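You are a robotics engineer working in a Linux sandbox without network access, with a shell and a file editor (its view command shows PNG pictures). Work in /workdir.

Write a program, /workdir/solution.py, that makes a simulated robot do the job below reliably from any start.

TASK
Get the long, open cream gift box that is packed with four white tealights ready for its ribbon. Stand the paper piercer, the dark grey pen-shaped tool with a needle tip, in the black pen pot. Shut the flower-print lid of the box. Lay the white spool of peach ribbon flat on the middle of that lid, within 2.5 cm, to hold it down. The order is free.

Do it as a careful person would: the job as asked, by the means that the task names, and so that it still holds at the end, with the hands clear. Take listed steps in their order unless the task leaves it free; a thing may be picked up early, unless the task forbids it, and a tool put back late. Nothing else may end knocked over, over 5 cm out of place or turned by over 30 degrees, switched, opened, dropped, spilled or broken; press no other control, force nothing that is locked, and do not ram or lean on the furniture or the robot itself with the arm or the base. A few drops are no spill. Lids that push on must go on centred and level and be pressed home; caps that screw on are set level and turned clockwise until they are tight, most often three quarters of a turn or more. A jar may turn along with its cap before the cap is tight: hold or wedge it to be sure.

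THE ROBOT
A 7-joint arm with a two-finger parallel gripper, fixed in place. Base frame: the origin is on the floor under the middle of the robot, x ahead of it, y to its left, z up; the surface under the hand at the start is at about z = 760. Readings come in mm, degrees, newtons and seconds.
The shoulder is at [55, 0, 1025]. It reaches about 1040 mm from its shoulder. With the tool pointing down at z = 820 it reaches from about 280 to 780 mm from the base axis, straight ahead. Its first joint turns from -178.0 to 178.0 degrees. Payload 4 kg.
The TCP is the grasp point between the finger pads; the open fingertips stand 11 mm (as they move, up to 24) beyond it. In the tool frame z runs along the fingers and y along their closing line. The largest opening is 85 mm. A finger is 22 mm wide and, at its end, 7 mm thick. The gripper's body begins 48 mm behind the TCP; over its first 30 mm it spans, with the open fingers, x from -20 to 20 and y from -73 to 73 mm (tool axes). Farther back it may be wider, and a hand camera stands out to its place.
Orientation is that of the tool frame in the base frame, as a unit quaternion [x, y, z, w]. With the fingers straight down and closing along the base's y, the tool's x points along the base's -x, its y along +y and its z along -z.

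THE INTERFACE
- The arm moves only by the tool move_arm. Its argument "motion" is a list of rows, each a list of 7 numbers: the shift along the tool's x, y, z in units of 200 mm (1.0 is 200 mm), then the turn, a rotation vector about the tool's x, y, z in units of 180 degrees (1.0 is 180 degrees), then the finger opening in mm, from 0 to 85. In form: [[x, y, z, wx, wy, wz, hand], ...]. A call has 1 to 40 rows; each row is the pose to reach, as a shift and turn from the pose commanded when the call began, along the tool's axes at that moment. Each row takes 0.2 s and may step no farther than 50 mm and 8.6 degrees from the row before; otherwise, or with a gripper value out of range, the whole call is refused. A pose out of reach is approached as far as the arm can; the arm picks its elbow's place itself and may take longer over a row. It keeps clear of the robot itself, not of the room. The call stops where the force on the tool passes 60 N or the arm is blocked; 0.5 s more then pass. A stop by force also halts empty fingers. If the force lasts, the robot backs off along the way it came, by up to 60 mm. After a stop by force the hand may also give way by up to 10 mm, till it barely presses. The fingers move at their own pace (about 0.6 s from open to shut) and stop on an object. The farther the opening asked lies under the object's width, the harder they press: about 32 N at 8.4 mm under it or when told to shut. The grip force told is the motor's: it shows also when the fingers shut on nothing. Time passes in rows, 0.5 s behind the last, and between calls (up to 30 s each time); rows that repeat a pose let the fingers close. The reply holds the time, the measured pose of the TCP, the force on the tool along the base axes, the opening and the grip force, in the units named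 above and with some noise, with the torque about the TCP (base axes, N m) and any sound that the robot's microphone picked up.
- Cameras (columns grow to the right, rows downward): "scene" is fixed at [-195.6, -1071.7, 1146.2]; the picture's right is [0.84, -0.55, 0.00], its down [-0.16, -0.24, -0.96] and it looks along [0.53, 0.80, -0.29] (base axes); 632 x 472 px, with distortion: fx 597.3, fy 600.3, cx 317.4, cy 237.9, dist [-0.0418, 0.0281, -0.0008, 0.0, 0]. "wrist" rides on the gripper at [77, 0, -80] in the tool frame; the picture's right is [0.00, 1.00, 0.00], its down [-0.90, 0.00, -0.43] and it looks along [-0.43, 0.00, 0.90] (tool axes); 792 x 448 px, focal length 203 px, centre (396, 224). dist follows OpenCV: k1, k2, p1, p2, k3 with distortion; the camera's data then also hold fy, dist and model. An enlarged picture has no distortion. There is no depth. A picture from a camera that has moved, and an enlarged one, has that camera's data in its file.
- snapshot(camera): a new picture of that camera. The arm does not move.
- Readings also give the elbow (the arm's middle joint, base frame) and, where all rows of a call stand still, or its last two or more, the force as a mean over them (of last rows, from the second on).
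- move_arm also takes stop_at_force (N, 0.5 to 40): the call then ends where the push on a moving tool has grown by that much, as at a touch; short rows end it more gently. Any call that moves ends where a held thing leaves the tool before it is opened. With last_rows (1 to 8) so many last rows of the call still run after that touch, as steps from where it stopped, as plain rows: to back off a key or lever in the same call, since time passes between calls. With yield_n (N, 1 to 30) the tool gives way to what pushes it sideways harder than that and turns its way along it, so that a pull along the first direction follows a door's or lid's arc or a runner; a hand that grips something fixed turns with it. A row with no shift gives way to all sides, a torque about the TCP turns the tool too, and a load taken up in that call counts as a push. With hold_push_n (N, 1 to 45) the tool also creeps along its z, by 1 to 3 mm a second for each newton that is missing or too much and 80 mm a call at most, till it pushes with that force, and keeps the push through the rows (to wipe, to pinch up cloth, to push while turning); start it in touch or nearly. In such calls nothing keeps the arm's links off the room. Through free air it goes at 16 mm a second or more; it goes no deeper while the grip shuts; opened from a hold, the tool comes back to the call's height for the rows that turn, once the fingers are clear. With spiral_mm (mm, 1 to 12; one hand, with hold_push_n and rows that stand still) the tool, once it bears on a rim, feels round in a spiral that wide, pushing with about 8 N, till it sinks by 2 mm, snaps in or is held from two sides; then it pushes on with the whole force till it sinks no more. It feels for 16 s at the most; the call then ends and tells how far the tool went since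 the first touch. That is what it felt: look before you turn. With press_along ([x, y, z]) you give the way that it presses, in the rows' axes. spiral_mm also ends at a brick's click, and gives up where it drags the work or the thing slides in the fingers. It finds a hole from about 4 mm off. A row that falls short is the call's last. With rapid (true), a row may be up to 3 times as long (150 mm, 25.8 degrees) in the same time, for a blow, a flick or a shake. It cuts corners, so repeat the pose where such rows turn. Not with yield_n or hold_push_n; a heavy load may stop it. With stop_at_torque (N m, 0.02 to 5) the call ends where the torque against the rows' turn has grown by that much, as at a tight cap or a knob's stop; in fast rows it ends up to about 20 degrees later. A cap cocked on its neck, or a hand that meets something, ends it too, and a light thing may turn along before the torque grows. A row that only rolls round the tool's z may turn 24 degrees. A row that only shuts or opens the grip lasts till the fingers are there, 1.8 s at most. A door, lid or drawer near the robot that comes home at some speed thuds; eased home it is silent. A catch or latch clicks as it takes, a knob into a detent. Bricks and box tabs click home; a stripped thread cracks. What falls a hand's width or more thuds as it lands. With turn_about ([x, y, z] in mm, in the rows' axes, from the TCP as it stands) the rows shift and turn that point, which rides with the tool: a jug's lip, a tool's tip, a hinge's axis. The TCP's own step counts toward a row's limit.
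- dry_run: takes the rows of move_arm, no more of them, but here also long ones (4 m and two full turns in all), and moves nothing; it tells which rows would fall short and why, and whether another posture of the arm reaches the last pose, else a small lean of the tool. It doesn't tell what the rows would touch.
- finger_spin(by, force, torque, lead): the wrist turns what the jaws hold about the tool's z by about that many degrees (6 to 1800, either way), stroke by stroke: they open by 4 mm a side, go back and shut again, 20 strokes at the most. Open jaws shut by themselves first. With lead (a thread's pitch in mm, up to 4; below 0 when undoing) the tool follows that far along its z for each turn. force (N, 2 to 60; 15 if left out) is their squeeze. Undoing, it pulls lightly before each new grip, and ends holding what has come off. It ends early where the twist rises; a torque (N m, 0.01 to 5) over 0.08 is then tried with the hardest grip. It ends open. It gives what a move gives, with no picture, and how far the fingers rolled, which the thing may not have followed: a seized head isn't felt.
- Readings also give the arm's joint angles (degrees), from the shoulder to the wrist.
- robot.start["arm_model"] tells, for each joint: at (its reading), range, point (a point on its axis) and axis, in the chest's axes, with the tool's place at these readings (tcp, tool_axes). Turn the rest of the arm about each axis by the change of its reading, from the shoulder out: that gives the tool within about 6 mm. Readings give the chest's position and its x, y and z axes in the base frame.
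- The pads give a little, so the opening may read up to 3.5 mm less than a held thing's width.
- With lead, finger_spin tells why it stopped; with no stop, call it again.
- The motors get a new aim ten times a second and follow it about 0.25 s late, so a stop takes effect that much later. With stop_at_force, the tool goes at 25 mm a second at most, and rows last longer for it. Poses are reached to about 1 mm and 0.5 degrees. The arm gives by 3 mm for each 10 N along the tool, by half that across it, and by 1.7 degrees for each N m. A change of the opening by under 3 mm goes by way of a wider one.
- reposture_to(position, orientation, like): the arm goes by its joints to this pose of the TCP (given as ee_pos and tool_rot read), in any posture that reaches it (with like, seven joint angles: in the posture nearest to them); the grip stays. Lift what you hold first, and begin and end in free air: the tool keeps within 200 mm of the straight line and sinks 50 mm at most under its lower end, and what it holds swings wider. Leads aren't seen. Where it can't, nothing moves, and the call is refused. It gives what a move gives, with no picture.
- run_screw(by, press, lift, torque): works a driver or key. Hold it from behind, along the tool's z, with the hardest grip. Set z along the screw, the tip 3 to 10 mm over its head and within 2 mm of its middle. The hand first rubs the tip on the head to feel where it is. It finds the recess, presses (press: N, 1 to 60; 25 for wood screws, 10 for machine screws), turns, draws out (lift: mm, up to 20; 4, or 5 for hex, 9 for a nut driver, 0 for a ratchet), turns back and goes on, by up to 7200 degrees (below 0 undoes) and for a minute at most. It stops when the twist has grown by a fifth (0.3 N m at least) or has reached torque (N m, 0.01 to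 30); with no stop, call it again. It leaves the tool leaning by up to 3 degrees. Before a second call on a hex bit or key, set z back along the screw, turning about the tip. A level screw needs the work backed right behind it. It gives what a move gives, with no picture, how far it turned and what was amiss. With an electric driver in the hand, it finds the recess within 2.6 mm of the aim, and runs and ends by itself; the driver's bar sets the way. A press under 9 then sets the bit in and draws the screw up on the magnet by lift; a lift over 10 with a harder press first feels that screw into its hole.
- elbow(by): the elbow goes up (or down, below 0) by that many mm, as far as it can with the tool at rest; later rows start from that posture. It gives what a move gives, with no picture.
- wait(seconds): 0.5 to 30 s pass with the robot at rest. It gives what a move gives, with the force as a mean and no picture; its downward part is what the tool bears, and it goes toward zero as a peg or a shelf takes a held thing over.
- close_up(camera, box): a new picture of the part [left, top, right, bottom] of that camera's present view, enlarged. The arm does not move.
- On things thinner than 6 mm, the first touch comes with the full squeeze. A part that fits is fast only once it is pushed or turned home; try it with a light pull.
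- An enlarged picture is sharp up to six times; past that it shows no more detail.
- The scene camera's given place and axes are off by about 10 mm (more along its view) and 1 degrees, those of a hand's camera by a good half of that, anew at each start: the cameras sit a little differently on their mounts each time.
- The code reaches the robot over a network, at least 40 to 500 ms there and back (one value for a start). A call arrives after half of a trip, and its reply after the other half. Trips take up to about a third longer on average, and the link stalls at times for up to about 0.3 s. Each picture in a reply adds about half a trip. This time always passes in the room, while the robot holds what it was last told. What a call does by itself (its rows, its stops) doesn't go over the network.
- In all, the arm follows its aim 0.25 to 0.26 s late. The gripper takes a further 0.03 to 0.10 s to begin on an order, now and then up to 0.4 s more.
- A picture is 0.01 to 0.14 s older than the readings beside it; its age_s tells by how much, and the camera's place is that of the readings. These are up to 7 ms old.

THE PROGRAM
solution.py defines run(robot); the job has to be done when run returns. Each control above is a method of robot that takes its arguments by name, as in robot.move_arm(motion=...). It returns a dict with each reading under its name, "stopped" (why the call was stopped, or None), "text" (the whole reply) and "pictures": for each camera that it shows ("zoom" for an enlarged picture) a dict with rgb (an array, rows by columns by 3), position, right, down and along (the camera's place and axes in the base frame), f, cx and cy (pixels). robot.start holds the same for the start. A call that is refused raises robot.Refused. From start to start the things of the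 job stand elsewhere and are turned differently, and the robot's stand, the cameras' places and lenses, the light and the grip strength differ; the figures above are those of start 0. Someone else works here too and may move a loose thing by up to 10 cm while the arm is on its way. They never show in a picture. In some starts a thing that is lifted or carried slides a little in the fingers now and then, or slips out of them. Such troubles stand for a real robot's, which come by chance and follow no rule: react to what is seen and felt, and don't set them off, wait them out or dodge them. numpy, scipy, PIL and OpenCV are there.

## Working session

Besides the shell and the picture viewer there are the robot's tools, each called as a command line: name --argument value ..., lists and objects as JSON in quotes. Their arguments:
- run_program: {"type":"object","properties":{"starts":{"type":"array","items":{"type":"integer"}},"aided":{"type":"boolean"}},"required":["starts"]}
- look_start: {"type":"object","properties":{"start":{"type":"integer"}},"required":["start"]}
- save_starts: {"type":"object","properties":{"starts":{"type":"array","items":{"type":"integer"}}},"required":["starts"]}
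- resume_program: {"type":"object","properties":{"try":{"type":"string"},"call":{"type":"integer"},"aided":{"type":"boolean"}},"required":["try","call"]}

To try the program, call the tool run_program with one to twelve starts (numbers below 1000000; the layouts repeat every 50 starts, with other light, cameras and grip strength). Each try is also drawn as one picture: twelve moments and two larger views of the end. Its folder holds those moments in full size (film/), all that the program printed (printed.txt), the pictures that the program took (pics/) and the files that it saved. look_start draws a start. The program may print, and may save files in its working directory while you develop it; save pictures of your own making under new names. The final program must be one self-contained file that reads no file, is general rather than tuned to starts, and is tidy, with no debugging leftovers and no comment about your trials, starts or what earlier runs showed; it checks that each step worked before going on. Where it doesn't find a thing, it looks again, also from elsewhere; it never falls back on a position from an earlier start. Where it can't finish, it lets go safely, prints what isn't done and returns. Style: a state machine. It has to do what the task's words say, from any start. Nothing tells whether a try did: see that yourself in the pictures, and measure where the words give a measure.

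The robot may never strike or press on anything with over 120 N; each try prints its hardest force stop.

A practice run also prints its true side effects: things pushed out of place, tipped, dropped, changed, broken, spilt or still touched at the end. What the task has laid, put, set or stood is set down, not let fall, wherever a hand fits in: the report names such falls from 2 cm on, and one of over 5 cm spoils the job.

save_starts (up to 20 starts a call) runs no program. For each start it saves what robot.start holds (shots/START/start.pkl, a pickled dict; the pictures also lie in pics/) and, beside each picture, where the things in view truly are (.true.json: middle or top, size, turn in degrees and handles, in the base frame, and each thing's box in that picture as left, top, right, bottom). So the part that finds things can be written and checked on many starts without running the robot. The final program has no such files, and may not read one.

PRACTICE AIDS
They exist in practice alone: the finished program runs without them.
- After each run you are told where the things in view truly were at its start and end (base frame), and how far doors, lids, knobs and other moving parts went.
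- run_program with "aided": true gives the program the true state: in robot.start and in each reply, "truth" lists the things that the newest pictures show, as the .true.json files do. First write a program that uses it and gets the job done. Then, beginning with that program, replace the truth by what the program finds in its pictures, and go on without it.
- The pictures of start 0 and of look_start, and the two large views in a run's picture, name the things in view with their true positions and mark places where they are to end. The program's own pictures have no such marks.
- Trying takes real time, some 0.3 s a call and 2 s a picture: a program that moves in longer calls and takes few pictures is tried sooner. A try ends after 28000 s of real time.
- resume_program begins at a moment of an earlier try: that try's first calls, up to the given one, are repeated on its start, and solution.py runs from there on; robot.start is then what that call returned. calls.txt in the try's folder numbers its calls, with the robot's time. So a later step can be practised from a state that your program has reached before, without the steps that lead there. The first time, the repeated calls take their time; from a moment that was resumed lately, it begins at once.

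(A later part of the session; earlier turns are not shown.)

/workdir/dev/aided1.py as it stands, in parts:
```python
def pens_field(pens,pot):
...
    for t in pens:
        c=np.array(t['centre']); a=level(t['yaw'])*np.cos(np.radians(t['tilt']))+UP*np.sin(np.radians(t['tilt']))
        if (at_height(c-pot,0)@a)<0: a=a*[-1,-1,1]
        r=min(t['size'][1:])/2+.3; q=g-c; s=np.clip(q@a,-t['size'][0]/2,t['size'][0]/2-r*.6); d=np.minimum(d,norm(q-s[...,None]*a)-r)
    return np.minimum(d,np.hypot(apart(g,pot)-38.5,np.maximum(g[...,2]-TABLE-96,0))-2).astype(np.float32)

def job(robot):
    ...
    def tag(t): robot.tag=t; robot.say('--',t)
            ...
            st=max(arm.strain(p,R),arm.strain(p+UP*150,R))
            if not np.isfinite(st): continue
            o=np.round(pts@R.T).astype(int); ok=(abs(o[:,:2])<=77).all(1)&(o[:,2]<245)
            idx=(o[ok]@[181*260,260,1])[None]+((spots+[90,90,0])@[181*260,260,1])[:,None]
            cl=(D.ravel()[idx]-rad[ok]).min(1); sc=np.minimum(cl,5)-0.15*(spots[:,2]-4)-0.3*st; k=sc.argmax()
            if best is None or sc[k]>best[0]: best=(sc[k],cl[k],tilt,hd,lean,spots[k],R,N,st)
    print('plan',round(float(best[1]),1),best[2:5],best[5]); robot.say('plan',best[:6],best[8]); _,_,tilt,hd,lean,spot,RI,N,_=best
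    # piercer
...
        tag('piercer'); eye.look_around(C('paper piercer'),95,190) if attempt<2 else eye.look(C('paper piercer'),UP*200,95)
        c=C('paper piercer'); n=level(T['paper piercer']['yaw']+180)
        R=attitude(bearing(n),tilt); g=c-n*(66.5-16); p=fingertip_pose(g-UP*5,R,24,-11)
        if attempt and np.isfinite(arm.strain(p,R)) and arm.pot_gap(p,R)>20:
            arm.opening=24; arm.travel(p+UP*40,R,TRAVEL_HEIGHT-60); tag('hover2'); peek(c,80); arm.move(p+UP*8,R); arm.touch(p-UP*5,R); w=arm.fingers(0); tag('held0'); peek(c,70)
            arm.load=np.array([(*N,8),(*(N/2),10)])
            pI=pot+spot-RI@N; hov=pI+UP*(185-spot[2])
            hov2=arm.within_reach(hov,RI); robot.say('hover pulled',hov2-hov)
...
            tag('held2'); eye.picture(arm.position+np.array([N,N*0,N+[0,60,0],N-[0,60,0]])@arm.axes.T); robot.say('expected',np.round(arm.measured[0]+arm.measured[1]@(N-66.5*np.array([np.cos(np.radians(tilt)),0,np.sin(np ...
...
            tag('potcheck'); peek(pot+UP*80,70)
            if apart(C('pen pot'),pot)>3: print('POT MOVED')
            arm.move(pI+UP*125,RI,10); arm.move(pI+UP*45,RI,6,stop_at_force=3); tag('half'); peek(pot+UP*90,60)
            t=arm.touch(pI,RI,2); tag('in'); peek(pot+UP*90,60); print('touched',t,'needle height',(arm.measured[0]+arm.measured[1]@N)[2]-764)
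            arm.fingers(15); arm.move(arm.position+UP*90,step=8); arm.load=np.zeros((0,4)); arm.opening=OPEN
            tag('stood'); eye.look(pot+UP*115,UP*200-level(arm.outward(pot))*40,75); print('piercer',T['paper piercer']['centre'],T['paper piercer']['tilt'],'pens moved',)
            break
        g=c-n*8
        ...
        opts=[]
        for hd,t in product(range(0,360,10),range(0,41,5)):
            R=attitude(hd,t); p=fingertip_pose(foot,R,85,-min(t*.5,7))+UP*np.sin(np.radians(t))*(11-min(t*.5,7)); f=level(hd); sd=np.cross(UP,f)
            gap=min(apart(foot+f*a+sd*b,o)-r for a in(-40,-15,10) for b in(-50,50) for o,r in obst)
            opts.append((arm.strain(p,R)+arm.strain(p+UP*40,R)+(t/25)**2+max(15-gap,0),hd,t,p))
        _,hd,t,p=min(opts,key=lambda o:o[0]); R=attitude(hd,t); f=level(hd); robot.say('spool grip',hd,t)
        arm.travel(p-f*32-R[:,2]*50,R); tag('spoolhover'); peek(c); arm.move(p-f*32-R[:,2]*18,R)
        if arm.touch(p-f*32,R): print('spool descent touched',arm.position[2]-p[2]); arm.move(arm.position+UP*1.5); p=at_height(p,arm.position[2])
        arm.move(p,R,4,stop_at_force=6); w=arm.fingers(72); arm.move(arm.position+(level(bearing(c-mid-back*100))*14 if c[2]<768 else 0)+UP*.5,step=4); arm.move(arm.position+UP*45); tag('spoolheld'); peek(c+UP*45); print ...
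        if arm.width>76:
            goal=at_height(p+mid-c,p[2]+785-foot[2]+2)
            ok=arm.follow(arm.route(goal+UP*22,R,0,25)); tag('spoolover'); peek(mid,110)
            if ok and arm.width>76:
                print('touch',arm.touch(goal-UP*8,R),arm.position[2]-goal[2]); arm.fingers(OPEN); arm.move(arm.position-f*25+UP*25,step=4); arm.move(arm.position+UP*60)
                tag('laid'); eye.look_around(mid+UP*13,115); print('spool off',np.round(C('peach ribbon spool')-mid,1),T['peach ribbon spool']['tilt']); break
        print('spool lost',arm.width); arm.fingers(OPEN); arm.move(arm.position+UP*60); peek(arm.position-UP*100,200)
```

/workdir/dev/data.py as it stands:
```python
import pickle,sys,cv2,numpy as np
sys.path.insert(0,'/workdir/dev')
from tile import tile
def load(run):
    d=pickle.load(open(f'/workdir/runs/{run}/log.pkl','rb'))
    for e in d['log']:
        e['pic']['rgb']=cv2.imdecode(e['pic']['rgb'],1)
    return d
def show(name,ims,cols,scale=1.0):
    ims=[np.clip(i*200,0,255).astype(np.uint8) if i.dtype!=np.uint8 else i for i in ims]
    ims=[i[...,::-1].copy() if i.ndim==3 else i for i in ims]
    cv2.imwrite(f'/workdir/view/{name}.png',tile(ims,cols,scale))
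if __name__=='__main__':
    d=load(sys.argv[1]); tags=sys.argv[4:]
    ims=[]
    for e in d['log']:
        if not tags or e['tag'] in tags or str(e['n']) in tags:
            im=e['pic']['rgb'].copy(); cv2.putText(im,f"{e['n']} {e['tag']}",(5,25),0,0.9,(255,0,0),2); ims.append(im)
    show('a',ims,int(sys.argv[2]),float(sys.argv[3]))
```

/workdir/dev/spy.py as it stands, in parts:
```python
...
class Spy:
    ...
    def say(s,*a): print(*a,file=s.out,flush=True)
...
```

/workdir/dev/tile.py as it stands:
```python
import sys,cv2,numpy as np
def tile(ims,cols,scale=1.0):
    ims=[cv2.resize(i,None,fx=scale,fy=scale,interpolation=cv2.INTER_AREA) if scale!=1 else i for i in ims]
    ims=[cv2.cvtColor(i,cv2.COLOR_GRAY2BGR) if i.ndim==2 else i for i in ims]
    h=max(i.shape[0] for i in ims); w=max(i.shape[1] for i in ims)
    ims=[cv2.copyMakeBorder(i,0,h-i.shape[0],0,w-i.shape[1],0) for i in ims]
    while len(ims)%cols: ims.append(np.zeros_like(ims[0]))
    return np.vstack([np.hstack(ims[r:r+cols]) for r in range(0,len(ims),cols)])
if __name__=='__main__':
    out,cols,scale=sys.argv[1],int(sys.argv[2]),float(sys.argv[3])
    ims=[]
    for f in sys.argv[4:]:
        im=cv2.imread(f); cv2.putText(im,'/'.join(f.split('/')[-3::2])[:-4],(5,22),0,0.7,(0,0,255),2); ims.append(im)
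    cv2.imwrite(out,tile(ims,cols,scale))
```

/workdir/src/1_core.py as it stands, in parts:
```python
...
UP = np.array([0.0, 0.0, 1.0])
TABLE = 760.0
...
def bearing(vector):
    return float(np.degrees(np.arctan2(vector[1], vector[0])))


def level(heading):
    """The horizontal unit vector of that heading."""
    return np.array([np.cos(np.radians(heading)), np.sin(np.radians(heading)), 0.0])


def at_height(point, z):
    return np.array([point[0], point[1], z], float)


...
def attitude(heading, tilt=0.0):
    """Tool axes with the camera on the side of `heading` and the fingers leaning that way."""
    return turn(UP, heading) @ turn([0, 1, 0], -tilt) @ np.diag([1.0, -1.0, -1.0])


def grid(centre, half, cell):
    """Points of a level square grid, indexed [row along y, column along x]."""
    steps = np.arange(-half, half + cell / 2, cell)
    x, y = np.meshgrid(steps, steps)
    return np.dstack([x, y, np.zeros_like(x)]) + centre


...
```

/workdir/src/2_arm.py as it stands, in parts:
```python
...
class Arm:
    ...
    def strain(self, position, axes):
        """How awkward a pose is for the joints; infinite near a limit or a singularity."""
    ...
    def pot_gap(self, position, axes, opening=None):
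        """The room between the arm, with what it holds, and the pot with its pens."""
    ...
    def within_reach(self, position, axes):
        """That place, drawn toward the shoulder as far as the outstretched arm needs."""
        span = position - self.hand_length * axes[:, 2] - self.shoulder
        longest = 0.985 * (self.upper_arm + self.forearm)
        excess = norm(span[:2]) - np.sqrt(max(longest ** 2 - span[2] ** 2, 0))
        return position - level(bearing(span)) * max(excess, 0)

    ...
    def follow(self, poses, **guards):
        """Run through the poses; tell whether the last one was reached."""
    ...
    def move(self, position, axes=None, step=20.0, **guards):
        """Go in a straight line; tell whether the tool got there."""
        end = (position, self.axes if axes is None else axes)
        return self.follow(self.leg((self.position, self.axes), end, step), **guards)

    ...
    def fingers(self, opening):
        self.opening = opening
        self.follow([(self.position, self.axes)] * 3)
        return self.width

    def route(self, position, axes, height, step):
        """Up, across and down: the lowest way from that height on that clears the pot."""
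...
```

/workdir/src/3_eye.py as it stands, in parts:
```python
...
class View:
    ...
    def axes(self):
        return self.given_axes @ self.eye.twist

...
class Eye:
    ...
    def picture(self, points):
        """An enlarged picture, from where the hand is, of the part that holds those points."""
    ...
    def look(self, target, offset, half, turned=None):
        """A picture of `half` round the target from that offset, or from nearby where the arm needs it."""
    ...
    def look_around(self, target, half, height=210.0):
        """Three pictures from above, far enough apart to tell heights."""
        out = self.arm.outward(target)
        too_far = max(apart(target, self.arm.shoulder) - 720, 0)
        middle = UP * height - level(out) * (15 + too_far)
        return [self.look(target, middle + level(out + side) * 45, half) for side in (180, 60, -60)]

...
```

```bash
cd /workdir; python - <<'E'
s=open('dev/aided1.py').read()
s=s.replace("""    g=np.stack(np.meshgrid(np.arange(-90,91.),np.arange(-90,91.),np.arange(0,260.),indexing='ij'),-1)+at_height(pot,TABLE)
    d=np.full(g.shape[:3],60.,np.float32)
""","""    return np.stack([pens_slice(pens,pot,z) for z in range(260)],-1)
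def pens_slice(pens,pot,z):
    g=grid(at_height(pot,TABLE+z),90,1).transpose(1,0,2)
    d=np.full(g.shape[:2],60.,np.float32)
""").replace("-TABLE-96,0))-2)","-TABLE-96,0))-2).astype(np.float32)")
s=s.replace("for attempt in range(4):","for attempt in range(10):")
s=s.replace("eye.look_around(C('paper piercer'),95,190)","eye.look_around(C('paper piercer'),95,190) if attempt<2 else eye.look(C('paper piercer'),UP*200,95)")
old=s[s.index("            arm.move(arm.position+UP*30); tag('held1')"):s.index("            tag('held2'); eye.picture(")]
new="""            arm.load=np.array([(*N,8),(*(N/2),10)])
            pI=pot+spot-RI@N; hov=pI+UP*(185-spot[2])
            hov2=arm.within_reach(hov,RI); robot.say('hover pulled',hov2-hov)
            p0=arm.position; poses=[(p0+UP*10,R),(p0+UP*20,R)]
            for a in np.arange(6,91,6):
                Q=attitude(bearing(n),tilt-a); poses.append((p0+UP*(20+(R@N-Q@N)[2]),Q))
            robot.say('low turn strain',max(arm.strain(*q) for q in poses),min(arm.pot_gap(*q) for q in poses))
            ok=arm.follow(poses); tag('held1'); eye.picture(arm.position+np.array([N,N*0,N+[0,60,0],N-[0,60,0]])@arm.axes.T)
            ok=ok and arm.width>7 and arm.follow(arm.route(hov2,RI,0,25))
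"""
s=s.replace(old,new)
s=s.replace("print('lost in carry',arm.width);","print('lost in carry',arm.width,arm.position.round());")
s=s.replace("w=arm.fingers(72); arm.move(arm.position+UP*45);","w=arm.fingers(72); arm.move(arm.position+(level(bearing(c-mid-back*100))*14 if c[2]<768 else 0)+UP*.5,step=4); arm.move(arm.position+UP*45);")
s=s.replace("goal=at_height(p+mid-c,","goal=at_height(p+mid-c,")
open('dev/aided1.py','w').write(s)
E
cat src/1_core.py src/2_arm.py src/3_eye.py dev/spy.py dev/aided1.py > solution.py; python -c "import solution"; grep -n "held1" -B3 -A4 dev/aided1.py | cut -c1-220
```

```text
66-            for a in np.arange(6,91,6):
67-                Q=attitude(bearing(n),tilt-a); poses.append((p0+UP*(20+(R@N-Q@N)[2]),Q))
68-            robot.say('low turn strain',max(arm.strain(*q) for q in poses),min(arm.pot_gap(*q) for q in poses))
69:            ok=arm.follow(poses); tag('held1'); eye.picture(arm.position+np.array([N,N*0,N+[0,60,0],N-[0,60,0]])@arm.axes.T)
70-            ok=ok and arm.width>7 and arm.follow(arm.route(hov2,RI,0,25))
71-            tag('held2'); eye.picture(arm.position+np.array([N,N*0,N+[0,60,0],N-[0,60,0]])@arm.axes.T); robot.say('expected',np.round(arm.measured[0]+arm.measured[1]@(N-66.5*np.array([np.cos(np.radians(tilt)),0,np.sin
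72-            if not ok or arm.width<7: print('lost in carry',arm.width,arm.position.round()); arm.opening=OPEN; arm.load=np.zeros((0,4)); arm.unwind(); eye.overview(arm.outward(pot)); continue
73-            tag('potcheck'); peek(pot+UP*80,70)
```

run_program --starts '[0,9,7,8,11,13,14,15]' --aided true

```text
start 0: the program ran to its end; ended at 274 s after 149 calls; force stops 0; side effects: none; picture: runs/012_start0/film.png
truly, at the start (base frame, mm): paper piercer middle [401.0, -635.0, 770.0], turned -109.0 degrees; pen pot top [132.0, -406.0, 764.0], turned 58.0 degrees; flowered gift box lid middle [396.0, -547.0, 806.0], turned to 110.0 degrees (shut 0.0, open 135.0); peach ribbon spool middle [562.0, -467.0, 766.0], turned 44.0 degrees; pen middle [103.0, -404.0, 835.0], turned -7.0 degrees; pencil middle [117.0, -378.0, 849.0], turned -62.0 degrees; pencil middle [147.0, -434.0, 849.0], turned 120.0 degrees; marker pen middle [121.0, -419.0, 831.0], turned 164.0 degrees; pen middle [147.0, -383.0, 835.0], turned -121.0 degrees; pen middle [160.0, -406.0, 835.0], turned 177.0 degrees; pen pot middle [132.0, -406.0, 809.0], turned 58.0 degrees
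truly, at the end (base frame, mm): paper piercer middle [133.0, -385.0, 827.0], turned 89.0 degrees; pen pot top [132.0, -406.0, 764.0], turned 58.0 degrees; flowered gift box lid middle [372.0, -531.0, 784.0], turned to -0.0 degrees (shut 0.0, open 135.0); peach ribbon spool middle [375.0, -532.0, 791.0], turned 44.0 degrees; ribbon middle [377.0, -533.0, 791.0], its own corners [[387.0, -565.0, 796.0], [387.0, -565.0, 787.0], [412.0, -526.0, 787.0], [412.0, -526.0, 796.0]], 14% lying open; flowered gift box middle [374.0, -532.0, 774.0], turned -124.0 degrees; pencil middle [147.0, -434.0, 849.0], turned 120.0 degrees; pen middle [160.0, -406.0, 835.0], turned 177.0 degrees; pen middle [147.0, -382.0, 835.0], turned -113.0 degrees; grid pad middle [369.0, -649.0, 762.0], turned -135.0 degrees; marker pen middle [121.0, -419.0, 831.0], turned 164.0 degrees; pen pot middle [132.0, -406.0, 809.0], turned 58.0 degrees; pencil middle [117.0, -378.0, 849.0], turned -62.0 degrees; pen middle [103.0, -404.0, 835.0], turned -7.0 degrees; bone folder middle [264.0, -697.0, 768.0], turned 167.0 degrees; finished gift middle [392.0, -734.0, 782.0], turned -177.0 degrees
truly, parts that move: flowered gift box lid turns from 0 (shut) to 135 (open) degrees: 110 at the start, -0 to 110 on the way, -0 at the end
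plan 2.8 (60, 250, 10) [ 2 -2  9]
lost in carry 0.0 [ 339. -363.  918.]
touched False needle height 4.492095483916273
piercer [133.0, -385.0, 827.0] 73 pens moved
spool descent touched 3.002449216959235
spool width 82.3 82.3
touch True 0.049999999999954525
spool off [ 0.6 -0.2  6. ] 0

start 9: the program ran to its end; ended at 144 s after 81 calls; force stops 1, the hardest at 75 N; side effects: piercer on the floor; piercer was dropped, not set down; picture: runs/012_start9/film.png
truly, at the start (base frame, mm): paper piercer middle [730.0, -265.0, 771.0], turned -63.0 degrees; pen pot top [463.0, -578.0, 764.0], turned -168.0 degrees; flowered gift box lid middle [665.0, -207.0, 806.0], turned to 110.7 degrees (shut 0.0, open 135.0); peach ribbon spool middle [892.0, -187.0, 766.0], turned 2.0 degrees; tealight middle [636.0, -193.0, 773.0], turned -23.0 degrees; tealight middle [643.0, -230.0, 773.0], turned 44.0 degrees; flowered gift box middle [639.0, -212.0, 775.0], turned -79.0 degrees; tealight middle [629.0, -156.0, 773.0], turned -90.0 degrees; tealight middle [650.0, -268.0, 773.0], turned 111.0 degrees; grid pad middle [719.0, -297.0, 763.0], turned -90.0 degrees; pencil middle [472.0, -548.0, 849.0], turned -106.0 degrees; bone folder middle [678.0, -406.0, 768.0], turned -148.0 degrees; pen middle [443.0, -557.0, 835.0], turned -48.0 degrees; marker pen middle [480.0, -577.0, 831.0], turned -62.0 degrees; pen middle [435.0, -583.0, 835.0], turned 14.0 degrees; finished gift middle [795.0, -341.0, 782.0], turned -131.0 degrees
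truly, at the end (base frame, mm): paper piercer middle [212.0, -234.0, 5.0], turned 136.0 degrees; flowered gift box lid middle [637.0, -212.0, 784.0], turned to -0.0 degrees (shut 0.0, open 135.0); peach ribbon spool middle [892.0, -187.0, 766.0], turned 3.0 degrees; pen middle [443.0, -557.0, 835.0], turned -48.0 degrees; pencil middle [472.0, -548.0, 849.0], turned -106.0 degrees; pen middle [435.0, -583.0, 835.0], turned 14.0 degrees; pen pot middle [463.0, -578.0, 809.0], turned -168.0 degrees; marker pen middle [480.0, -577.0, 831.0], turned -62.0 degrees; pencil middle [453.0, -608.0, 849.0], turned 73.0 degrees; pen middle [481.0, -600.0, 835.0], turned 128.0 degrees; flowered gift box middle [639.0, -212.0, 775.0], turned -79.0 degrees; bone folder middle [678.0, -406.0, 768.0], turned -148.0 degrees; grid pad middle [719.0, -297.0, 763.0], turned -90.0 degrees
truly, parts that move: flowered gift box lid turns from 0 (shut) to 135 (open) degrees: 110.7 at the start, -0 to 110.7 on the way, -0 at the end; green gift box lid turns from 0 (shut) to 135 (open) degrees: -0 at the start, -0 to -0 on the way, -0 at the end
plan 2.1 (50, 190, -5) [4 0 4]
lost in carry 10.1 [ 423. -412. 1052.]
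SETBACK the arm did not get to its aim

start 7: the program ran to its end; ended at 221 s after 117 calls; force stops 0; side effects: pink ink was pushed out of place; green ink was pushed out of place; card sheet was pushed out of place; picture: runs/012_start7/film.png
truly, at the start (base frame, mm): paper piercer middle [365.0, -670.0, 771.0], turned -109.0 degrees; pen pot top [55.0, -529.0, 764.0], turned 38.0 degrees; flowered gift box lid middle [361.0, -583.0, 807.0], turned to 110.0 degrees (shut 0.0, open 135.0); peach ribbon spool middle [450.0, -441.0, 767.0], turned 143.0 degrees; pencil middle [51.0, -497.0, 849.0], turned -81.0 degrees; pen middle [78.0, -512.0, 835.0], turned -140.0 degrees; pen middle [82.0, -539.0, 835.0], turned 158.0 degrees; pencil middle [60.0, -560.0, 849.0], turned 100.0 degrees; pen middle [29.0, -518.0, 835.0], turned -26.0 degrees; marker pen middle [41.0, -537.0, 831.0], turned 144.0 degrees; pen pot middle [55.0, -529.0, 809.0], turned 38.0 degrees; tealight middle [371.0, -521.0, 774.0], turned -135.0 degrees; tealight middle [350.0, -552.0, 774.0], turned -68.0 degrees; flowered gift box middle [339.0, -568.0, 775.0], turned -124.0 degrees; tealight middle [328.0, -583.0, 774.0], turned -1.0 degrees; tealight middle [307.0, -615.0, 774.0], turned 66.0 degrees
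truly, at the end (base frame, mm): paper piercer middle [64.0, -510.0, 827.0], turned 69.0 degrees; pen pot top [55.0, -529.0, 764.0], turned 38.0 degrees; flowered gift box lid middle [239.0, -699.0, 785.0], turned to -0.0 degrees (shut 0.0, open 135.0); peach ribbon spool middle [341.0, -565.0, 767.0], turned 143.0 degrees; ribbon middle [341.0, -562.0, 767.0], its own corners [[371.0, -548.0, 771.0], [371.0, -549.0, 762.0], [329.0, -527.0, 762.0], [329.0, -529.0, 772.0]], 21% lying open; pen middle [82.0, -539.0, 835.0], turned 158.0 degrees; pen middle [78.0, -512.0, 835.0], turned -137.0 degrees; flowered gift box middle [242.0, -700.0, 775.0], turned -117.0 degrees; pencil middle [60.0, -560.0, 849.0], turned 101.0 degrees; pencil middle [51.0, -497.0, 849.0], turned -81.0 degrees; pen pot middle [55.0, -529.0, 809.0], turned 38.0 degrees; marker pen middle [41.0, -537.0, 831.0], turned 145.0 degrees; pen middle [29.0, -518.0, 835.0], turned -27.0 degrees; grid pad middle [251.0, -816.0, 763.0], turned -128.0 degrees; bead pot lid middle [580.0, -564.0, 784.0], turned -137.0 degrees; bead pot middle [582.0, -566.0, 773.0], turned -137.0 degrees
truly, parts that move: flowered gift box lid turns from 0 (shut) to 135 (open) degrees: 110 at the start, -0 to 110 on the way, -0 at the end; green gift box lid turns from 0 (shut) to 135 (open) degrees: -0 at the start, -0 to -0 on the way, -0 at the end
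plan 3.0 (60, 230, 10) [ 2 -2  9]
touched False needle height 4.294851352542992
piercer [64.0, -510.0, 827.0] 73 pens moved
spool descent touched 4.02090573960686
spool width 82.9 82.9
touch False -8.125
spool off [  2.6   2.8 -19. ] 0

start 8: the program ran to its end; ended at 205 s after 116 calls; force stops 0; side effects: none; picture: runs/012_start8/film.png
truly, at the start (base frame, mm): paper piercer middle [682.0, -166.0, 770.0], turned -64.0 degrees; pen pot top [340.0, -432.0, 764.0], turned 17.0 degrees; flowered gift box lid middle [617.0, -107.0, 806.0], turned to 110.0 degrees (shut 0.0, open 135.0); peach ribbon spool middle [780.0, -46.0, 771.0], turned 10.0 degrees; pencil middle [347.0, -401.0, 849.0], turned -102.0 degrees; pen middle [367.0, -425.0, 835.0], turned -161.0 degrees; pen middle [320.0, -412.0, 835.0], turned -47.0 degrees; pencil middle [333.0, -463.0, 849.0], turned 79.0 degrees; pen middle [362.0, -451.0, 835.0], turned 137.0 degrees; marker pen middle [323.0, -435.0, 831.0], turned 123.0 degrees; pen pot middle [340.0, -432.0, 809.0], turned 17.0 degrees; bone folder middle [629.0, -307.0, 768.0], turned -148.0 degrees; tealight middle [602.0, -168.0, 773.0], turned 111.0 degrees; tealight middle [595.0, -131.0, 773.0], turned 44.0 degrees; flowered gift box middle [591.0, -112.0, 774.0], turned -79.0 degrees; tealight middle [588.0, -93.0, 773.0], turned -23.0 degrees
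truly, at the end (base frame, mm): paper piercer middle [342.0, -413.0, 830.0], turned 65.0 degrees; pen pot top [340.0, -432.0, 764.0], turned 17.0 degrees; flowered gift box lid middle [589.0, -113.0, 784.0], turned to -0.0 degrees (shut 0.0, open 135.0); peach ribbon spool middle [592.0, -113.0, 791.0], turned 10.0 degrees; ribbon middle [592.0, -114.0, 791.0], its own corners [[583.0, -146.0, 796.0], [583.0, -146.0, 787.0], [626.0, -129.0, 787.0], [626.0, -129.0, 796.0]], 14% lying open; flowered gift box middle [591.0, -112.0, 774.0], turned -79.0 degrees; grid pad middle [670.0, -198.0, 762.0], turned -90.0 degrees; bone folder middle [629.0, -307.0, 768.0], turned -148.0 degrees; finished gift middle [746.0, -242.0, 782.0], turned -132.0 degrees; bead pot lid middle [760.0, 57.0, 784.0], turned -90.0 degrees; bead pot middle [763.0, 57.0, 773.0], turned -90.0 degrees; chipboard tag middle [565.0, 200.0, 761.0], turned -82.0 degrees; pencil middle [347.0, -401.0, 849.0], turned -106.0 degrees; pen middle [367.0, -425.0, 835.0], turned -161.0 degrees; tape runner middle [735.0, -378.0, 773.0], turned 6.0 degrees; chipboard tag middle [640.0, 210.0, 761.0], turned -96.0 degrees
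truly, parts that move: flowered gift box lid turns from 0 (shut) to 135 (open) degrees: 110 at the start, -0 to 110 on the way, -0 at the end; green gift box lid turns from 0 (shut) to 135 (open) degrees: -0 at the start, -0 to -0 on the way, -0 at the end
plan 2.3 (50, 70, -5) [ 0 12  4]
touched True needle height 1.0103792107754543
piercer [342.0, -413.0, 830.0] 95 pens moved
spool width 82.8 82.8
touch True -0.4285040018183963
spool off [ 1.6 -1.2  6. ] 0

start 11: the program ran to its end; ended at 201 s after 116 calls; force stops 0; side effects: none; picture: runs/012_start11/film.png
truly, at the start (base frame, mm): paper piercer middle [365.0, -671.0, 770.0], turned -109.0 degrees; pen pot top [49.0, -590.0, 764.0], turned -5.0 degrees; flowered gift box lid middle [361.0, -583.0, 806.0], turned to 110.0 degrees (shut 0.0, open 135.0); peach ribbon spool middle [495.0, -673.0, 771.0], turned -130.0 degrees; pencil middle [68.0, -563.0, 849.0], turned -124.0 degrees; pen middle [38.0, -564.0, 835.0], turned -69.0 degrees; marker pen middle [33.0, -586.0, 831.0], turned 102.0 degrees; pencil middle [32.0, -616.0, 849.0], turned 58.0 degrees; pen middle [77.0, -593.0, 835.0], turned 177.0 degrees; pen middle [63.0, -615.0, 835.0], turned 115.0 degrees; pen pot middle [49.0, -590.0, 809.0], turned -5.0 degrees
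truly, at the end (base frame, mm): paper piercer middle [69.0, -582.0, 827.0], turned 27.0 degrees; pen pot top [49.0, -590.0, 764.0], turned -5.0 degrees; flowered gift box lid middle [337.0, -567.0, 784.0], turned to -0.0 degrees (shut 0.0, open 135.0); peach ribbon spool middle [338.0, -569.0, 791.0], turned -130.0 degrees; ribbon middle [337.0, -568.0, 791.0], its own corners [[323.0, -538.0, 796.0], [323.0, -538.0, 787.0], [303.0, -579.0, 787.0], [303.0, -578.0, 796.0]], 14% lying open; flowered gift box middle [339.0, -568.0, 774.0], turned -124.0 degrees; grid pad middle [334.0, -685.0, 762.0], turned -135.0 degrees; pencil middle [68.0, -563.0, 849.0], turned -124.0 degrees; pen middle [78.0, -593.0, 835.0], turned 179.0 degrees; pen middle [63.0, -615.0, 835.0], turned 115.0 degrees; bone folder middle [228.0, -732.0, 768.0], turned 167.0 degrees; pen middle [38.0, -564.0, 835.0], turned -69.0 degrees; pen pot middle [49.0, -590.0, 809.0], turned -5.0 degrees; marker pen middle [33.0, -586.0, 831.0], turned 102.0 degrees; pencil middle [32.0, -616.0, 849.0], turned 58.0 degrees; finished gift middle [357.0, -770.0, 782.0], turned -177.0 degrees
truly, parts that move: flowered gift box lid turns from 0 (shut) to 135 (open) degrees: 110 at the start, -0 to 110 on the way, -0 at the end; green gift box lid turns from 0 (shut) to 135 (open) degrees: -0 at the start, -0 to -0 on the way, -0 at the end
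plan 2.6 (60, 190, 10) [ 0 -2  9]
touched False needle height 4.886150736590821
piercer [69.0, -582.0, 827.0] 72 pens moved
spool width 82.9 82.9
touch True 0.7966816123275748
spool off [-0.4 -1.2  6. ] 0

start 13: the program ran to its end; ended at 246 s after 135 calls; force stops 0; side effects: grid pad was pushed out of place; picture: runs/012_start13/film.png
truly, at the start (base frame, mm): paper piercer middle [365.0, -600.0, 772.0], turned -109.0 degrees; pen pot top [214.0, -444.0, 764.0], turned -13.0 degrees; flowered gift box lid middle [360.0, -512.0, 808.0], turned to 110.0 degrees (shut 0.0, open 135.0); peach ribbon spool middle [515.0, -438.0, 767.0], turned 54.0 degrees; pencil middle [235.0, -420.0, 849.0], turned -132.0 degrees; pen middle [206.0, -417.0, 835.0], turned -77.0 degrees; pen middle [241.0, -451.0, 835.0], turned 169.0 degrees; pencil middle [192.0, -468.0, 849.0], turned 49.0 degrees; pen middle [223.0, -471.0, 835.0], turned 107.0 degrees; marker pen middle [198.0, -438.0, 831.0], turned 94.0 degrees; pen pot middle [214.0, -444.0, 809.0], turned -13.0 degrees; tealight middle [371.0, -450.0, 776.0], turned -135.0 degrees; tealight middle [349.0, -481.0, 775.0], turned -68.0 degrees; flowered gift box middle [339.0, -497.0, 776.0], turned -124.0 degrees; tealight middle [328.0, -513.0, 775.0], turned -1.0 degrees; tealight middle [307.0, -544.0, 775.0], turned 66.0 degrees
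truly, at the end (base frame, mm): paper piercer middle [195.0, -433.0, 825.0], turned -29.0 degrees; pen pot top [178.0, -432.0, 764.0], turned -36.0 degrees; flowered gift box lid middle [219.0, -551.0, 784.0], turned to -0.0 degrees (shut 0.0, open 135.0); peach ribbon spool middle [337.0, -506.0, 777.0], turned 47.0 degrees; ribbon middle [345.0, -502.0, 773.0], its own corners [[351.0, -538.0, 781.0], [350.0, -538.0, 771.0], [444.0, -477.0, 764.0], [446.0, -486.0, 763.0]], 49% lying open; pencil middle [207.0, -419.0, 849.0], turned -157.0 degrees; pen middle [201.0, -449.0, 835.0], turned 152.0 degrees; pen middle [176.0, -461.0, 835.0], turned 80.0 degrees; pen middle [182.0, -404.0, 835.0], turned -100.0 degrees; marker pen middle [163.0, -420.0, 831.0], turned 73.0 degrees; pencil middle [149.0, -446.0, 849.0], turned 27.0 degrees; pen pot middle [178.0, -432.0, 809.0], turned -36.0 degrees; flowered gift box middle [221.0, -552.0, 774.0], turned -114.0 degrees; bead pot lid middle [580.0, -494.0, 784.0], turned -137.0 degrees; bead pot middle [582.0, -496.0, 773.0], turned -137.0 degrees; grid pad middle [236.0, -667.0, 762.0], turned -125.0 degrees
truly, parts that move: flowered gift box lid turns from 0 (shut) to 135 (open) degrees: 110 at the start, -0 to 110 on the way, -0 at the end
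plan 2.4 (50, 40, -5) [ 4 10  4]
slipped in shift 0.2
touched True needle height 3.1147680610973794
piercer [226.0, -429.0, 830.0] 99 pens moved
spool descent touched 4.320905739606815
spool width 82.5 71.7
spool lost 71.7
spool descent touched 4.120905739606883
spool width 83.5 83.5
touch True 10.100000000000136
spool off [ -1.4  -9.2 -10. ] 4

start 14: the program ran to its end; ended at 175 s after 80 calls; force stops 0; side effects: piercer on the floor; piercer was dropped, not set down; picture: runs/012_start14/film.png
truly, at the start (base frame, mm): paper piercer middle [401.0, -706.0, 770.0], turned -109.0 degrees; pen pot top [216.0, -534.0, 764.0], turned 78.0 degrees; flowered gift box lid middle [396.0, -618.0, 806.0], turned to 110.0 degrees (shut 0.0, open 135.0); peach ribbon spool middle [502.0, -658.0, 771.0], turned -135.0 degrees; chipboard tag middle [576.0, -364.0, 761.0], turned -127.0 degrees; chipboard tag middle [636.0, -410.0, 761.0], turned -141.0 degrees; pen middle [243.0, -524.0, 835.0], turned -162.0 degrees; pen middle [223.0, -507.0, 835.0], turned -100.0 degrees; tealight middle [406.0, -556.0, 773.0], turned -135.0 degrees; score board middle [745.0, -245.0, 767.0], turned -135.0 degrees; pencil middle [240.0, -555.0, 849.0], turned 140.0 degrees; chipboard tag middle [675.0, -477.0, 761.0], turned -123.0 degrees; pencil middle [192.0, -513.0, 849.0], turned -41.0 degrees; tealight middle [385.0, -587.0, 773.0], turned -68.0 degrees; marker pen middle [210.0, -550.0, 831.0], turned -176.0 degrees; pen middle [189.0, -542.0, 835.0], turned 14.0 degrees
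truly, at the end (base frame, mm): paper piercer middle [-237.0, -436.0, 5.0], turned 23.0 degrees; pen pot top [216.0, -534.0, 764.0], turned 78.0 degrees; flowered gift box lid middle [372.0, -602.0, 784.0], turned to -0.0 degrees (shut 0.0, open 135.0); peach ribbon spool middle [502.0, -658.0, 771.0], turned -135.0 degrees; pencil middle [192.0, -513.0, 849.0], turned -41.0 degrees; pen middle [189.0, -542.0, 835.0], turned 14.0 degrees; marker pen middle [210.0, -550.0, 831.0], turned -176.0 degrees; pencil middle [240.0, -555.0, 849.0], turned 140.0 degrees; pen middle [223.0, -507.0, 835.0], turned -100.0 degrees; pen middle [243.0, -524.0, 835.0], turned -162.0 degrees; pen pot middle [216.0, -534.0, 809.0], turned 78.0 degrees; bone folder middle [264.0, -767.0, 768.0], turned 167.0 degrees
truly, parts that move: flowered gift box lid turns from 0 (shut) to 135 (open) degrees: 110 at the start, -0 to 110 on the way, -0 at the end; green gift box lid turns from 0 (shut) to 135 (open) degrees: -0 at the start, -0 to -0 on the way, -0 at the end
plan 2.4 (50, 130, -5) [-10   4   4]
lost in carry 9.8 [  13. -566. 1084.]
SETBACK the arm did not get to its aim

start 15: the program ran to its end; ended at 187 s after 116 calls; force stops 0; side effects: none; picture: runs/012_start15/film.png
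truly, at the start (base frame, mm): paper piercer middle [401.0, -635.0, 770.0], turned -109.0 degrees; pen pot top [202.0, -534.0, 764.0], turned -122.0 degrees; flowered gift box lid middle [396.0, -547.0, 806.0], turned to 110.0 degrees (shut 0.0, open 135.0); peach ribbon spool middle [502.0, -587.0, 771.0], turned -135.0 degrees; pencil middle [186.0, -506.0, 849.0], turned -60.0 degrees; pen middle [173.0, -534.0, 835.0], turned -3.0 degrees; pen middle [186.0, -557.0, 835.0], turned 59.0 degrees; marker pen middle [212.0, -521.0, 831.0], turned -16.0 degrees; pencil middle [217.0, -562.0, 849.0], turned 118.0 degrees; pen middle [230.0, -536.0, 835.0], turned 173.0 degrees; pen pot middle [202.0, -534.0, 809.0], turned -122.0 degrees
truly, at the end (base frame, mm): paper piercer middle [200.0, -554.0, 827.0], turned -84.0 degrees; pen pot top [202.0, -534.0, 764.0], turned -122.0 degrees; flowered gift box lid middle [372.0, -531.0, 784.0], turned to -0.0 degrees (shut 0.0, open 135.0); peach ribbon spool middle [375.0, -533.0, 791.0], turned -134.0 degrees; pen middle [230.0, -536.0, 835.0], turned 173.0 degrees; ribbon middle [373.0, -532.0, 791.0], its own corners [[363.0, -501.0, 796.0], [363.0, -501.0, 787.0], [339.0, -540.0, 787.0], [339.0, -540.0, 796.0]], 14% lying open; pencil middle [217.0, -562.0, 849.0], turned 118.0 degrees; marker pen middle [212.0, -521.0, 831.0], turned -16.0 degrees; flowered gift box middle [374.0, -532.0, 774.0], turned -124.0 degrees; pencil middle [186.0, -506.0, 849.0], turned -60.0 degrees; pen middle [187.0, -558.0, 835.0], turned 66.0 degrees; pen pot middle [202.0, -534.0, 809.0], turned -122.0 degrees; pen middle [173.0, -534.0, 835.0], turned -2.0 degrees; grid pad middle [369.0, -649.0, 762.0], turned -135.0 degrees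; bone folder middle [264.0, -697.0, 768.0], turned 167.0 degrees; finished gift middle [392.0, -734.0, 782.0], turned -177.0 degrees
truly, parts that move: flowered gift box lid turns from 0 (shut) to 135 (open) degrees: 110 at the start, -0 to 110 on the way, -0 at the end
plan 3.9 (60, 70, 10) [-2  2 14]
touched False needle height 9.98833905682045
piercer [200.0, -554.0, 827.0] 73 pens moved
spool width 82.5 82.5
touch True 4.371495998181672
spool off [ 0.6 -1.2  6. ] 0
```

```bash
cd /workdir; for s in 9 14; do echo == $s; sed -n '/-- held0/,$p' runs/012_start$s/trace.txt | grep -v " pic " | cut -c1-260; done; for s in 7 13; do echo == $s; sed -n '/spool grip/,/-- laid/p' runs/012_start$s/trace.txt | sed 's/paper piercer.*peach ribbon//' | cut -c1-150; done; python dev/data.py 012_start7 3 0.6 spool spoolhover spoolheld spoolover; cp view/a.png view/b.png; python dev/data.py 012_start13 3 0.6 spoolhover spoolheld spoolover laid; python dev/tile.py view/a.png 1 1 view/b.png view/a.png
```

```text
== 9
-- held0
hover pulled [0. 0. 0.]
low turn strain 1.6452792578662445 55.40139234738598
74 move 17 t 129.1 [422.7, -388.1, 913.6] F [-0.7, 0.6, 0.1] w 10.1 35.8 [-7, 48, 36, 79, 15, 67, 72]
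-- held1
76 move 38 t 132.4 [422.7, -412.5, 1051.5] F [-0.5, 0.4, -0.2] w 10.1 35.8 [-24, 59, 44, 28, 2, 118, 71] out of reach, approached as far as the arm can: row 11 (row 11: joint 6 at its end (1 is at the shoulder); short by 2.
-- held2
expected [ 402.8 -417.8  989.6]
78 repo 0 t 137.1 [357.3, -337.4, 1070.4] F [-0.1, -0.1, -0.1] w 10.1 35.8 [-48, 12, 1, 89, 0, 69, 0]
79 move 4 t 138.6 [305.8, -352.7, 1156.0] F [-0.1, -0.5, -0.7] w 84.9 0.1 [-51, 0, 4, 91, 0, 67, 0] heard: thud, thud, thud
-- piercer
81 move 40 t 143.7 [311.2, -311.1, 765.0] F [-2.8, 1.0, 4.2] w 84.5 0.0 [-23, 38, 24, 131, 28, -1, -93] stops so far: 1, the hardest at 75 N stopped in row 18: the force on the tool passed its limit at 75 N (the readings are from 
SETBACK the arm did not get to its aim
== 14
-- held0
hover pulled [0. 0. 0.]
low turn strain 1.4826305656632708 72.13853653793761
74 move 17 t 167.2 [19.4, -635.3, 912.9] F [-0.9, 1.2, 0.2] w 9.8 27.5 [-71, 69, 33, 29, 8, 99, 72]
-- held1
76 move 40 t 171.1 [13.4, -566.2, 1084.1] F [0.1, 0.4, 0.0] w 9.8 27.8 [-70, 58, 46, 24, 2, 118, 79] out of reach, approached as far as the arm can: row 10 (row 10: joint 6 at its end (1 is at the shoulder); short by 14
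-- held2
expected [  -5.2 -558.7 1022. ]
78 reposture_to REFUSED it found no way there; nothing moved
79 move 18 t 173.6 [13.4, -556.7, 1083.3] F [0.3, -0.7, -0.3] w 85.0 0.1 [-71, 55, 41, 26, 3, 117, 74] out of reach, approached as far as the arm can: row 2 (row 2: joint 6 at its end (1 is at the shoulder); short by 4.0  heard: thud
80 move 16 t 174.8 [23.7, -550.5, 1086.4] F [0.3, 1.0, -0.3] w 85.0 0.0 [-71, 53, 37, 28, 4, 117, 70] out of reach, approached as far as the arm can: row 1 (row 1: joint 6 at its end (1 is at the shoulder); short by 4.0  heard: thud, thud
SETBACK the arm did not get to its aim
== 7
spool grip 310 0
96 move 4 t 190.0 [430.2, -416.2, 823.8] F [-0.5, 0.0, -0.2] w 85.1 0.0 [-52, 46, -6, 79, 6, 55, -6]
-- spoolhover
97 pic spoolhover  spool [450.0, -441.0, 767.0] 143.0 0
98 move 2 t 191.7 [429.1, -417.0, 791.2] F [-1.0, -0.7, 0.3] w 85.1 0.0 [-52, 49, -6, 81, 6, 51, -6]
99 move 8 t 194.1 [429.4, -416.2, 776.6] F [0.6, 0.2, -0.2] w 85.1 0.0 [-51, 50, -5, 81, 6, 49, -6] stopped in row 8: the force on the tool changed by
100 move 1 t 195.0 [429.3, -416.4, 777.5] F [-0.4, 0.0, -0.8] w 85.1 0.1 [-51, 50, -5, 81, 6, 49, -6]
101 move 9 t 197.7 [450.0, -440.7, 778.0] F [-0.7, -0.2, 0.2] w 85.1 0.1 [-52, 54, -6, 73, 5, 53, -5]
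102 move 3 t 199.2 [450.2, -440.9, 778.7] F [-0.3, -0.8, 1.7] w 82.9 25.2 [-52, 54, -6, 74, 5, 53, -5]
103 move 4 t 200.9 [451.3, -429.9, 778.6] F [-0.8, -2.3, -0.3] w 82.9 24.6 [-51, 53, -5, 76, 5, 52, -6]
104 move 3 t 202.3 [452.2, -427.3, 823.9] F [0.0, 0.1, -3.0] w 82.9 24.9 [-51, 49, -6, 74, 5, 57, -5]
-- spoolheld
105 pic spoolheld  spool [453.0, -427.0, 812.0] 143.0 1
106 move 10 t 205.6 [337.6, -568.3, 824.9] F [0.3, 0.0, -3.8] w 82.9 24.8 [-66, 55, -5, 59, 4, 65, 12]
-- spoolover
107 pic spoolover  spool [338.0, -568.0, 813.0] 142.0 1
108 move 13 t 209.4 [338.3, -566.6, 794.3] F [0.0, 1.8, -4.0] w 82.9 24.8 [-66, 57, -5, 61, 4, 62, 11]
109 move 3 t 210.8 [338.6, -567.5, 794.6] F [0.4, 0.3, -0.8] w 85.2 0.1 [-66, 57, -5, 61, 4, 62, 11]
110 move 9 t 213.4 [322.9, -547.9, 819.5] F [0.4, -1.1, 0.1] w 85.2 0.0 [-67, 52, -5, 67, 4, 60, 12]
111 move 3 t 214.8 [322.7, -548.1, 879.9] F [0.2, -0.4, 0.2] w 85.2 0.0 [-68, 48, -6, 63, 5, 68, 11]
-- laid
== 13
spool grip 320 0
93 move 4 t 182.6 [487.5, -414.2, 821.5] F [-0.3, -0.2, 0.5] w 85.1 0.1 [-32, 52, 25, 71, -22, 62, 19]
-- spoolhover
94 pic spoolhover  spool [512.0, -435.0, 769.0] 61.0 4
95 move 2 t 184.0 [486.3, -413.7, 789.0] F [-0.1, 0.7, -0.2] w 85.1 0.1 [-32, 54, 24, 72, -23, 58, 20]
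96 move 8 t 186.5 [487.5, -414.4, 775.9] F [-0.6, -0.6, 0.3] w 85.1 0.2 [-32, 56, 24, 72, -23, 57, 20] stopped in row 8: the force on the tool changed
97 move 1 t 187.3 [487.6, -414.5, 777.0] F [-0.5, 0.3, 0.4] w 85.1 0.0 [-33, 56, 24, 72, -23, 57, 20]
98 move 8 t 189.6 [512.0, -434.6, 776.9] F [0.4, 0.2, 0.0] w 85.1 0.5 [-33, 59, 24, 64, -23, 61, 18]
99 move 3 t 191.1 [512.0, -435.1, 778.3] F [0.7, 1.2, 1.5] w 82.5 39.5 [-33, 59, 24, 64, -23, 61, 18]
100 move 1 t 192.0 [511.9, -435.0, 778.4] F [0.7, 1.3, 0.8] w 82.5 40.1 [-33, 59, 24, 64, -23, 61, 18]
101 move 3 t 193.3 [511.0, -435.3, 824.0] F [-0.6, -0.6, -0.5] w 71.7 0.0 [-33, 56, 24, 62, -22, 66, 17]
-- spoolheld
102 pic spoolheld  spool [509.0, -435.0, 771.0] 51.0 7
103 move 3 t 195.2 [511.0, -435.1, 823.5] F [-0.2, -0.2, -0.2] w 85.2 0.0 [-33, 56, 24, 62, -22, 66, 17]
104 move 3 t 196.6 [511.5, -434.1, 883.1] F [-0.6, 0.7, 0.0] w 85.2 0.0 [-33, 52, 25, 58, -20, 73, 15]
105 pic spoolheld  spool [509.0, -435.0, 771.0] 51.0 7
106 move 6 t 198.8 [455.3, -382.3, 999.4] F [0.3, 0.6, -0.3] w 85.2 0.1 [-25, 26, 29, 86, -16, 56, 13]
107 pic spoolheld  spool [509.0, -435.0, 771.0] 51.0 7
-- spool
108 move 7 t 201.3 [421.4, -390.5, 884.8] F [0.4, -0.3, -0.1] w 85.2 0.1 [-51, 32, 8, 99, -31, 41, 76]
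109 pic spool  spool [509.0, -435.0, 771.0] 51.0 7
110 move 7 t 203.7 [490.8, -370.4, 895.8] F [0.2, -0.9, -0.2] w 85.2 0.0 [-24, 39, 29, 84, -22, 55, 17]
111 pic spool  spool [509.0, -435.0, 771.0] 51.0 7
112 move 3 t 205.3 [442.7, -420.2, 897.2] F [0.7, 0.2, -0.4] w 85.2 0.1 [-30, 39, 30, 84, -24, 55, 18]
113 pic spool  spool [509.0, -435.0, 771.0] 51.0 7
spool grip 320 0
114 move 4 t 207.3 [484.9, -414.8, 821.5] F [-0.2, -0.3, 1.3] w 85.2 0.2 [-32, 52, 26, 71, -23, 62, 20]
-- spoolhover
115 pic spoolhover  spool [509.0, -435.0, 771.0] 51.0 7
116 move 2 t 208.7 [485.2, -415.0, 789.8] F [0.3, 0.4, 0.7] w 85.2 0.0 [-31, 55, 27, 72, -26, 59, 22]
117 move 8 t 211.1 [485.2, -414.6, 775.7] F [0.5, 0.1, 1.3] w 85.2 0.4 [-31, 56, 26, 73, -26, 57, 22] stopped in row 8: the force on the tool changed 
118 move 1 t 212.0 [484.8, -414.8, 777.0] F [0.0, -0.4, 0.9] w 85.2 0.0 [-32, 56, 26, 73, -26, 57, 22]
119 move 8 t 214.3 [508.0, -434.2, 776.6] F [-0.2, 0.2, 0.1] w 85.2 0.0 [-32, 59, 26, 64, -26, 62, 19]
120 move 3 t 215.8 [508.3, -434.3, 777.3] F [-0.1, 1.0, 1.4] w 83.5 44.8 [-32, 59, 26, 65, -26, 62, 19]
121 move 1 t 216.7 [508.1, -434.2, 777.3] F [-0.9, 1.0, 1.1] w 83.5 45.0 [-32, 59, 26, 64, -26, 62, 19]
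122 move 3 t 217.9 [508.2, -434.8, 822.1] F [0.1, -0.9, -2.2] w 83.5 44.3 [-32, 56, 27, 63, -24, 67, 18]
-- spoolheld
123 pic spoolheld  spool [509.0, -436.0, 816.0] 50.0 7
124 move 10 t 221.0 [338.2, -496.8, 825.6] F [0.6, 0.7, -2.7] w 83.5 44.9 [-47, 49, 27, 78, -24, 59, 38]
-- spoolover
125 pic spoolover  spool [339.0, -497.0, 819.0] 49.0 7
126 move 13 t 223.6 [338.2, -496.9, 813.2] F [0.7, 0.2, -0.6] w 83.5 44.3 [-47, 50, 26, 78, -24, 57, 38] stopped in row 8: the force on the tool chang
127 move 3 t 224.9 [338.0, -496.7, 812.3] F [-0.2, 0.2, 0.4] w 85.3 0.1 [-47, 50, 26, 78, -24, 57, 38]
128 move 9 t 227.3 [318.6, -481.1, 838.0] F [0.9, 0.3, -0.2] w 85.3 0.0 [-47, 45, 27, 83, -22, 57, 39]
129 move 3 t 228.6 [318.7, -480.5, 898.9] F [0.4, 0.5, -0.1] w 85.3 0.0 [-46, 41, 28, 79, -20, 65, 37]
-- laid
```

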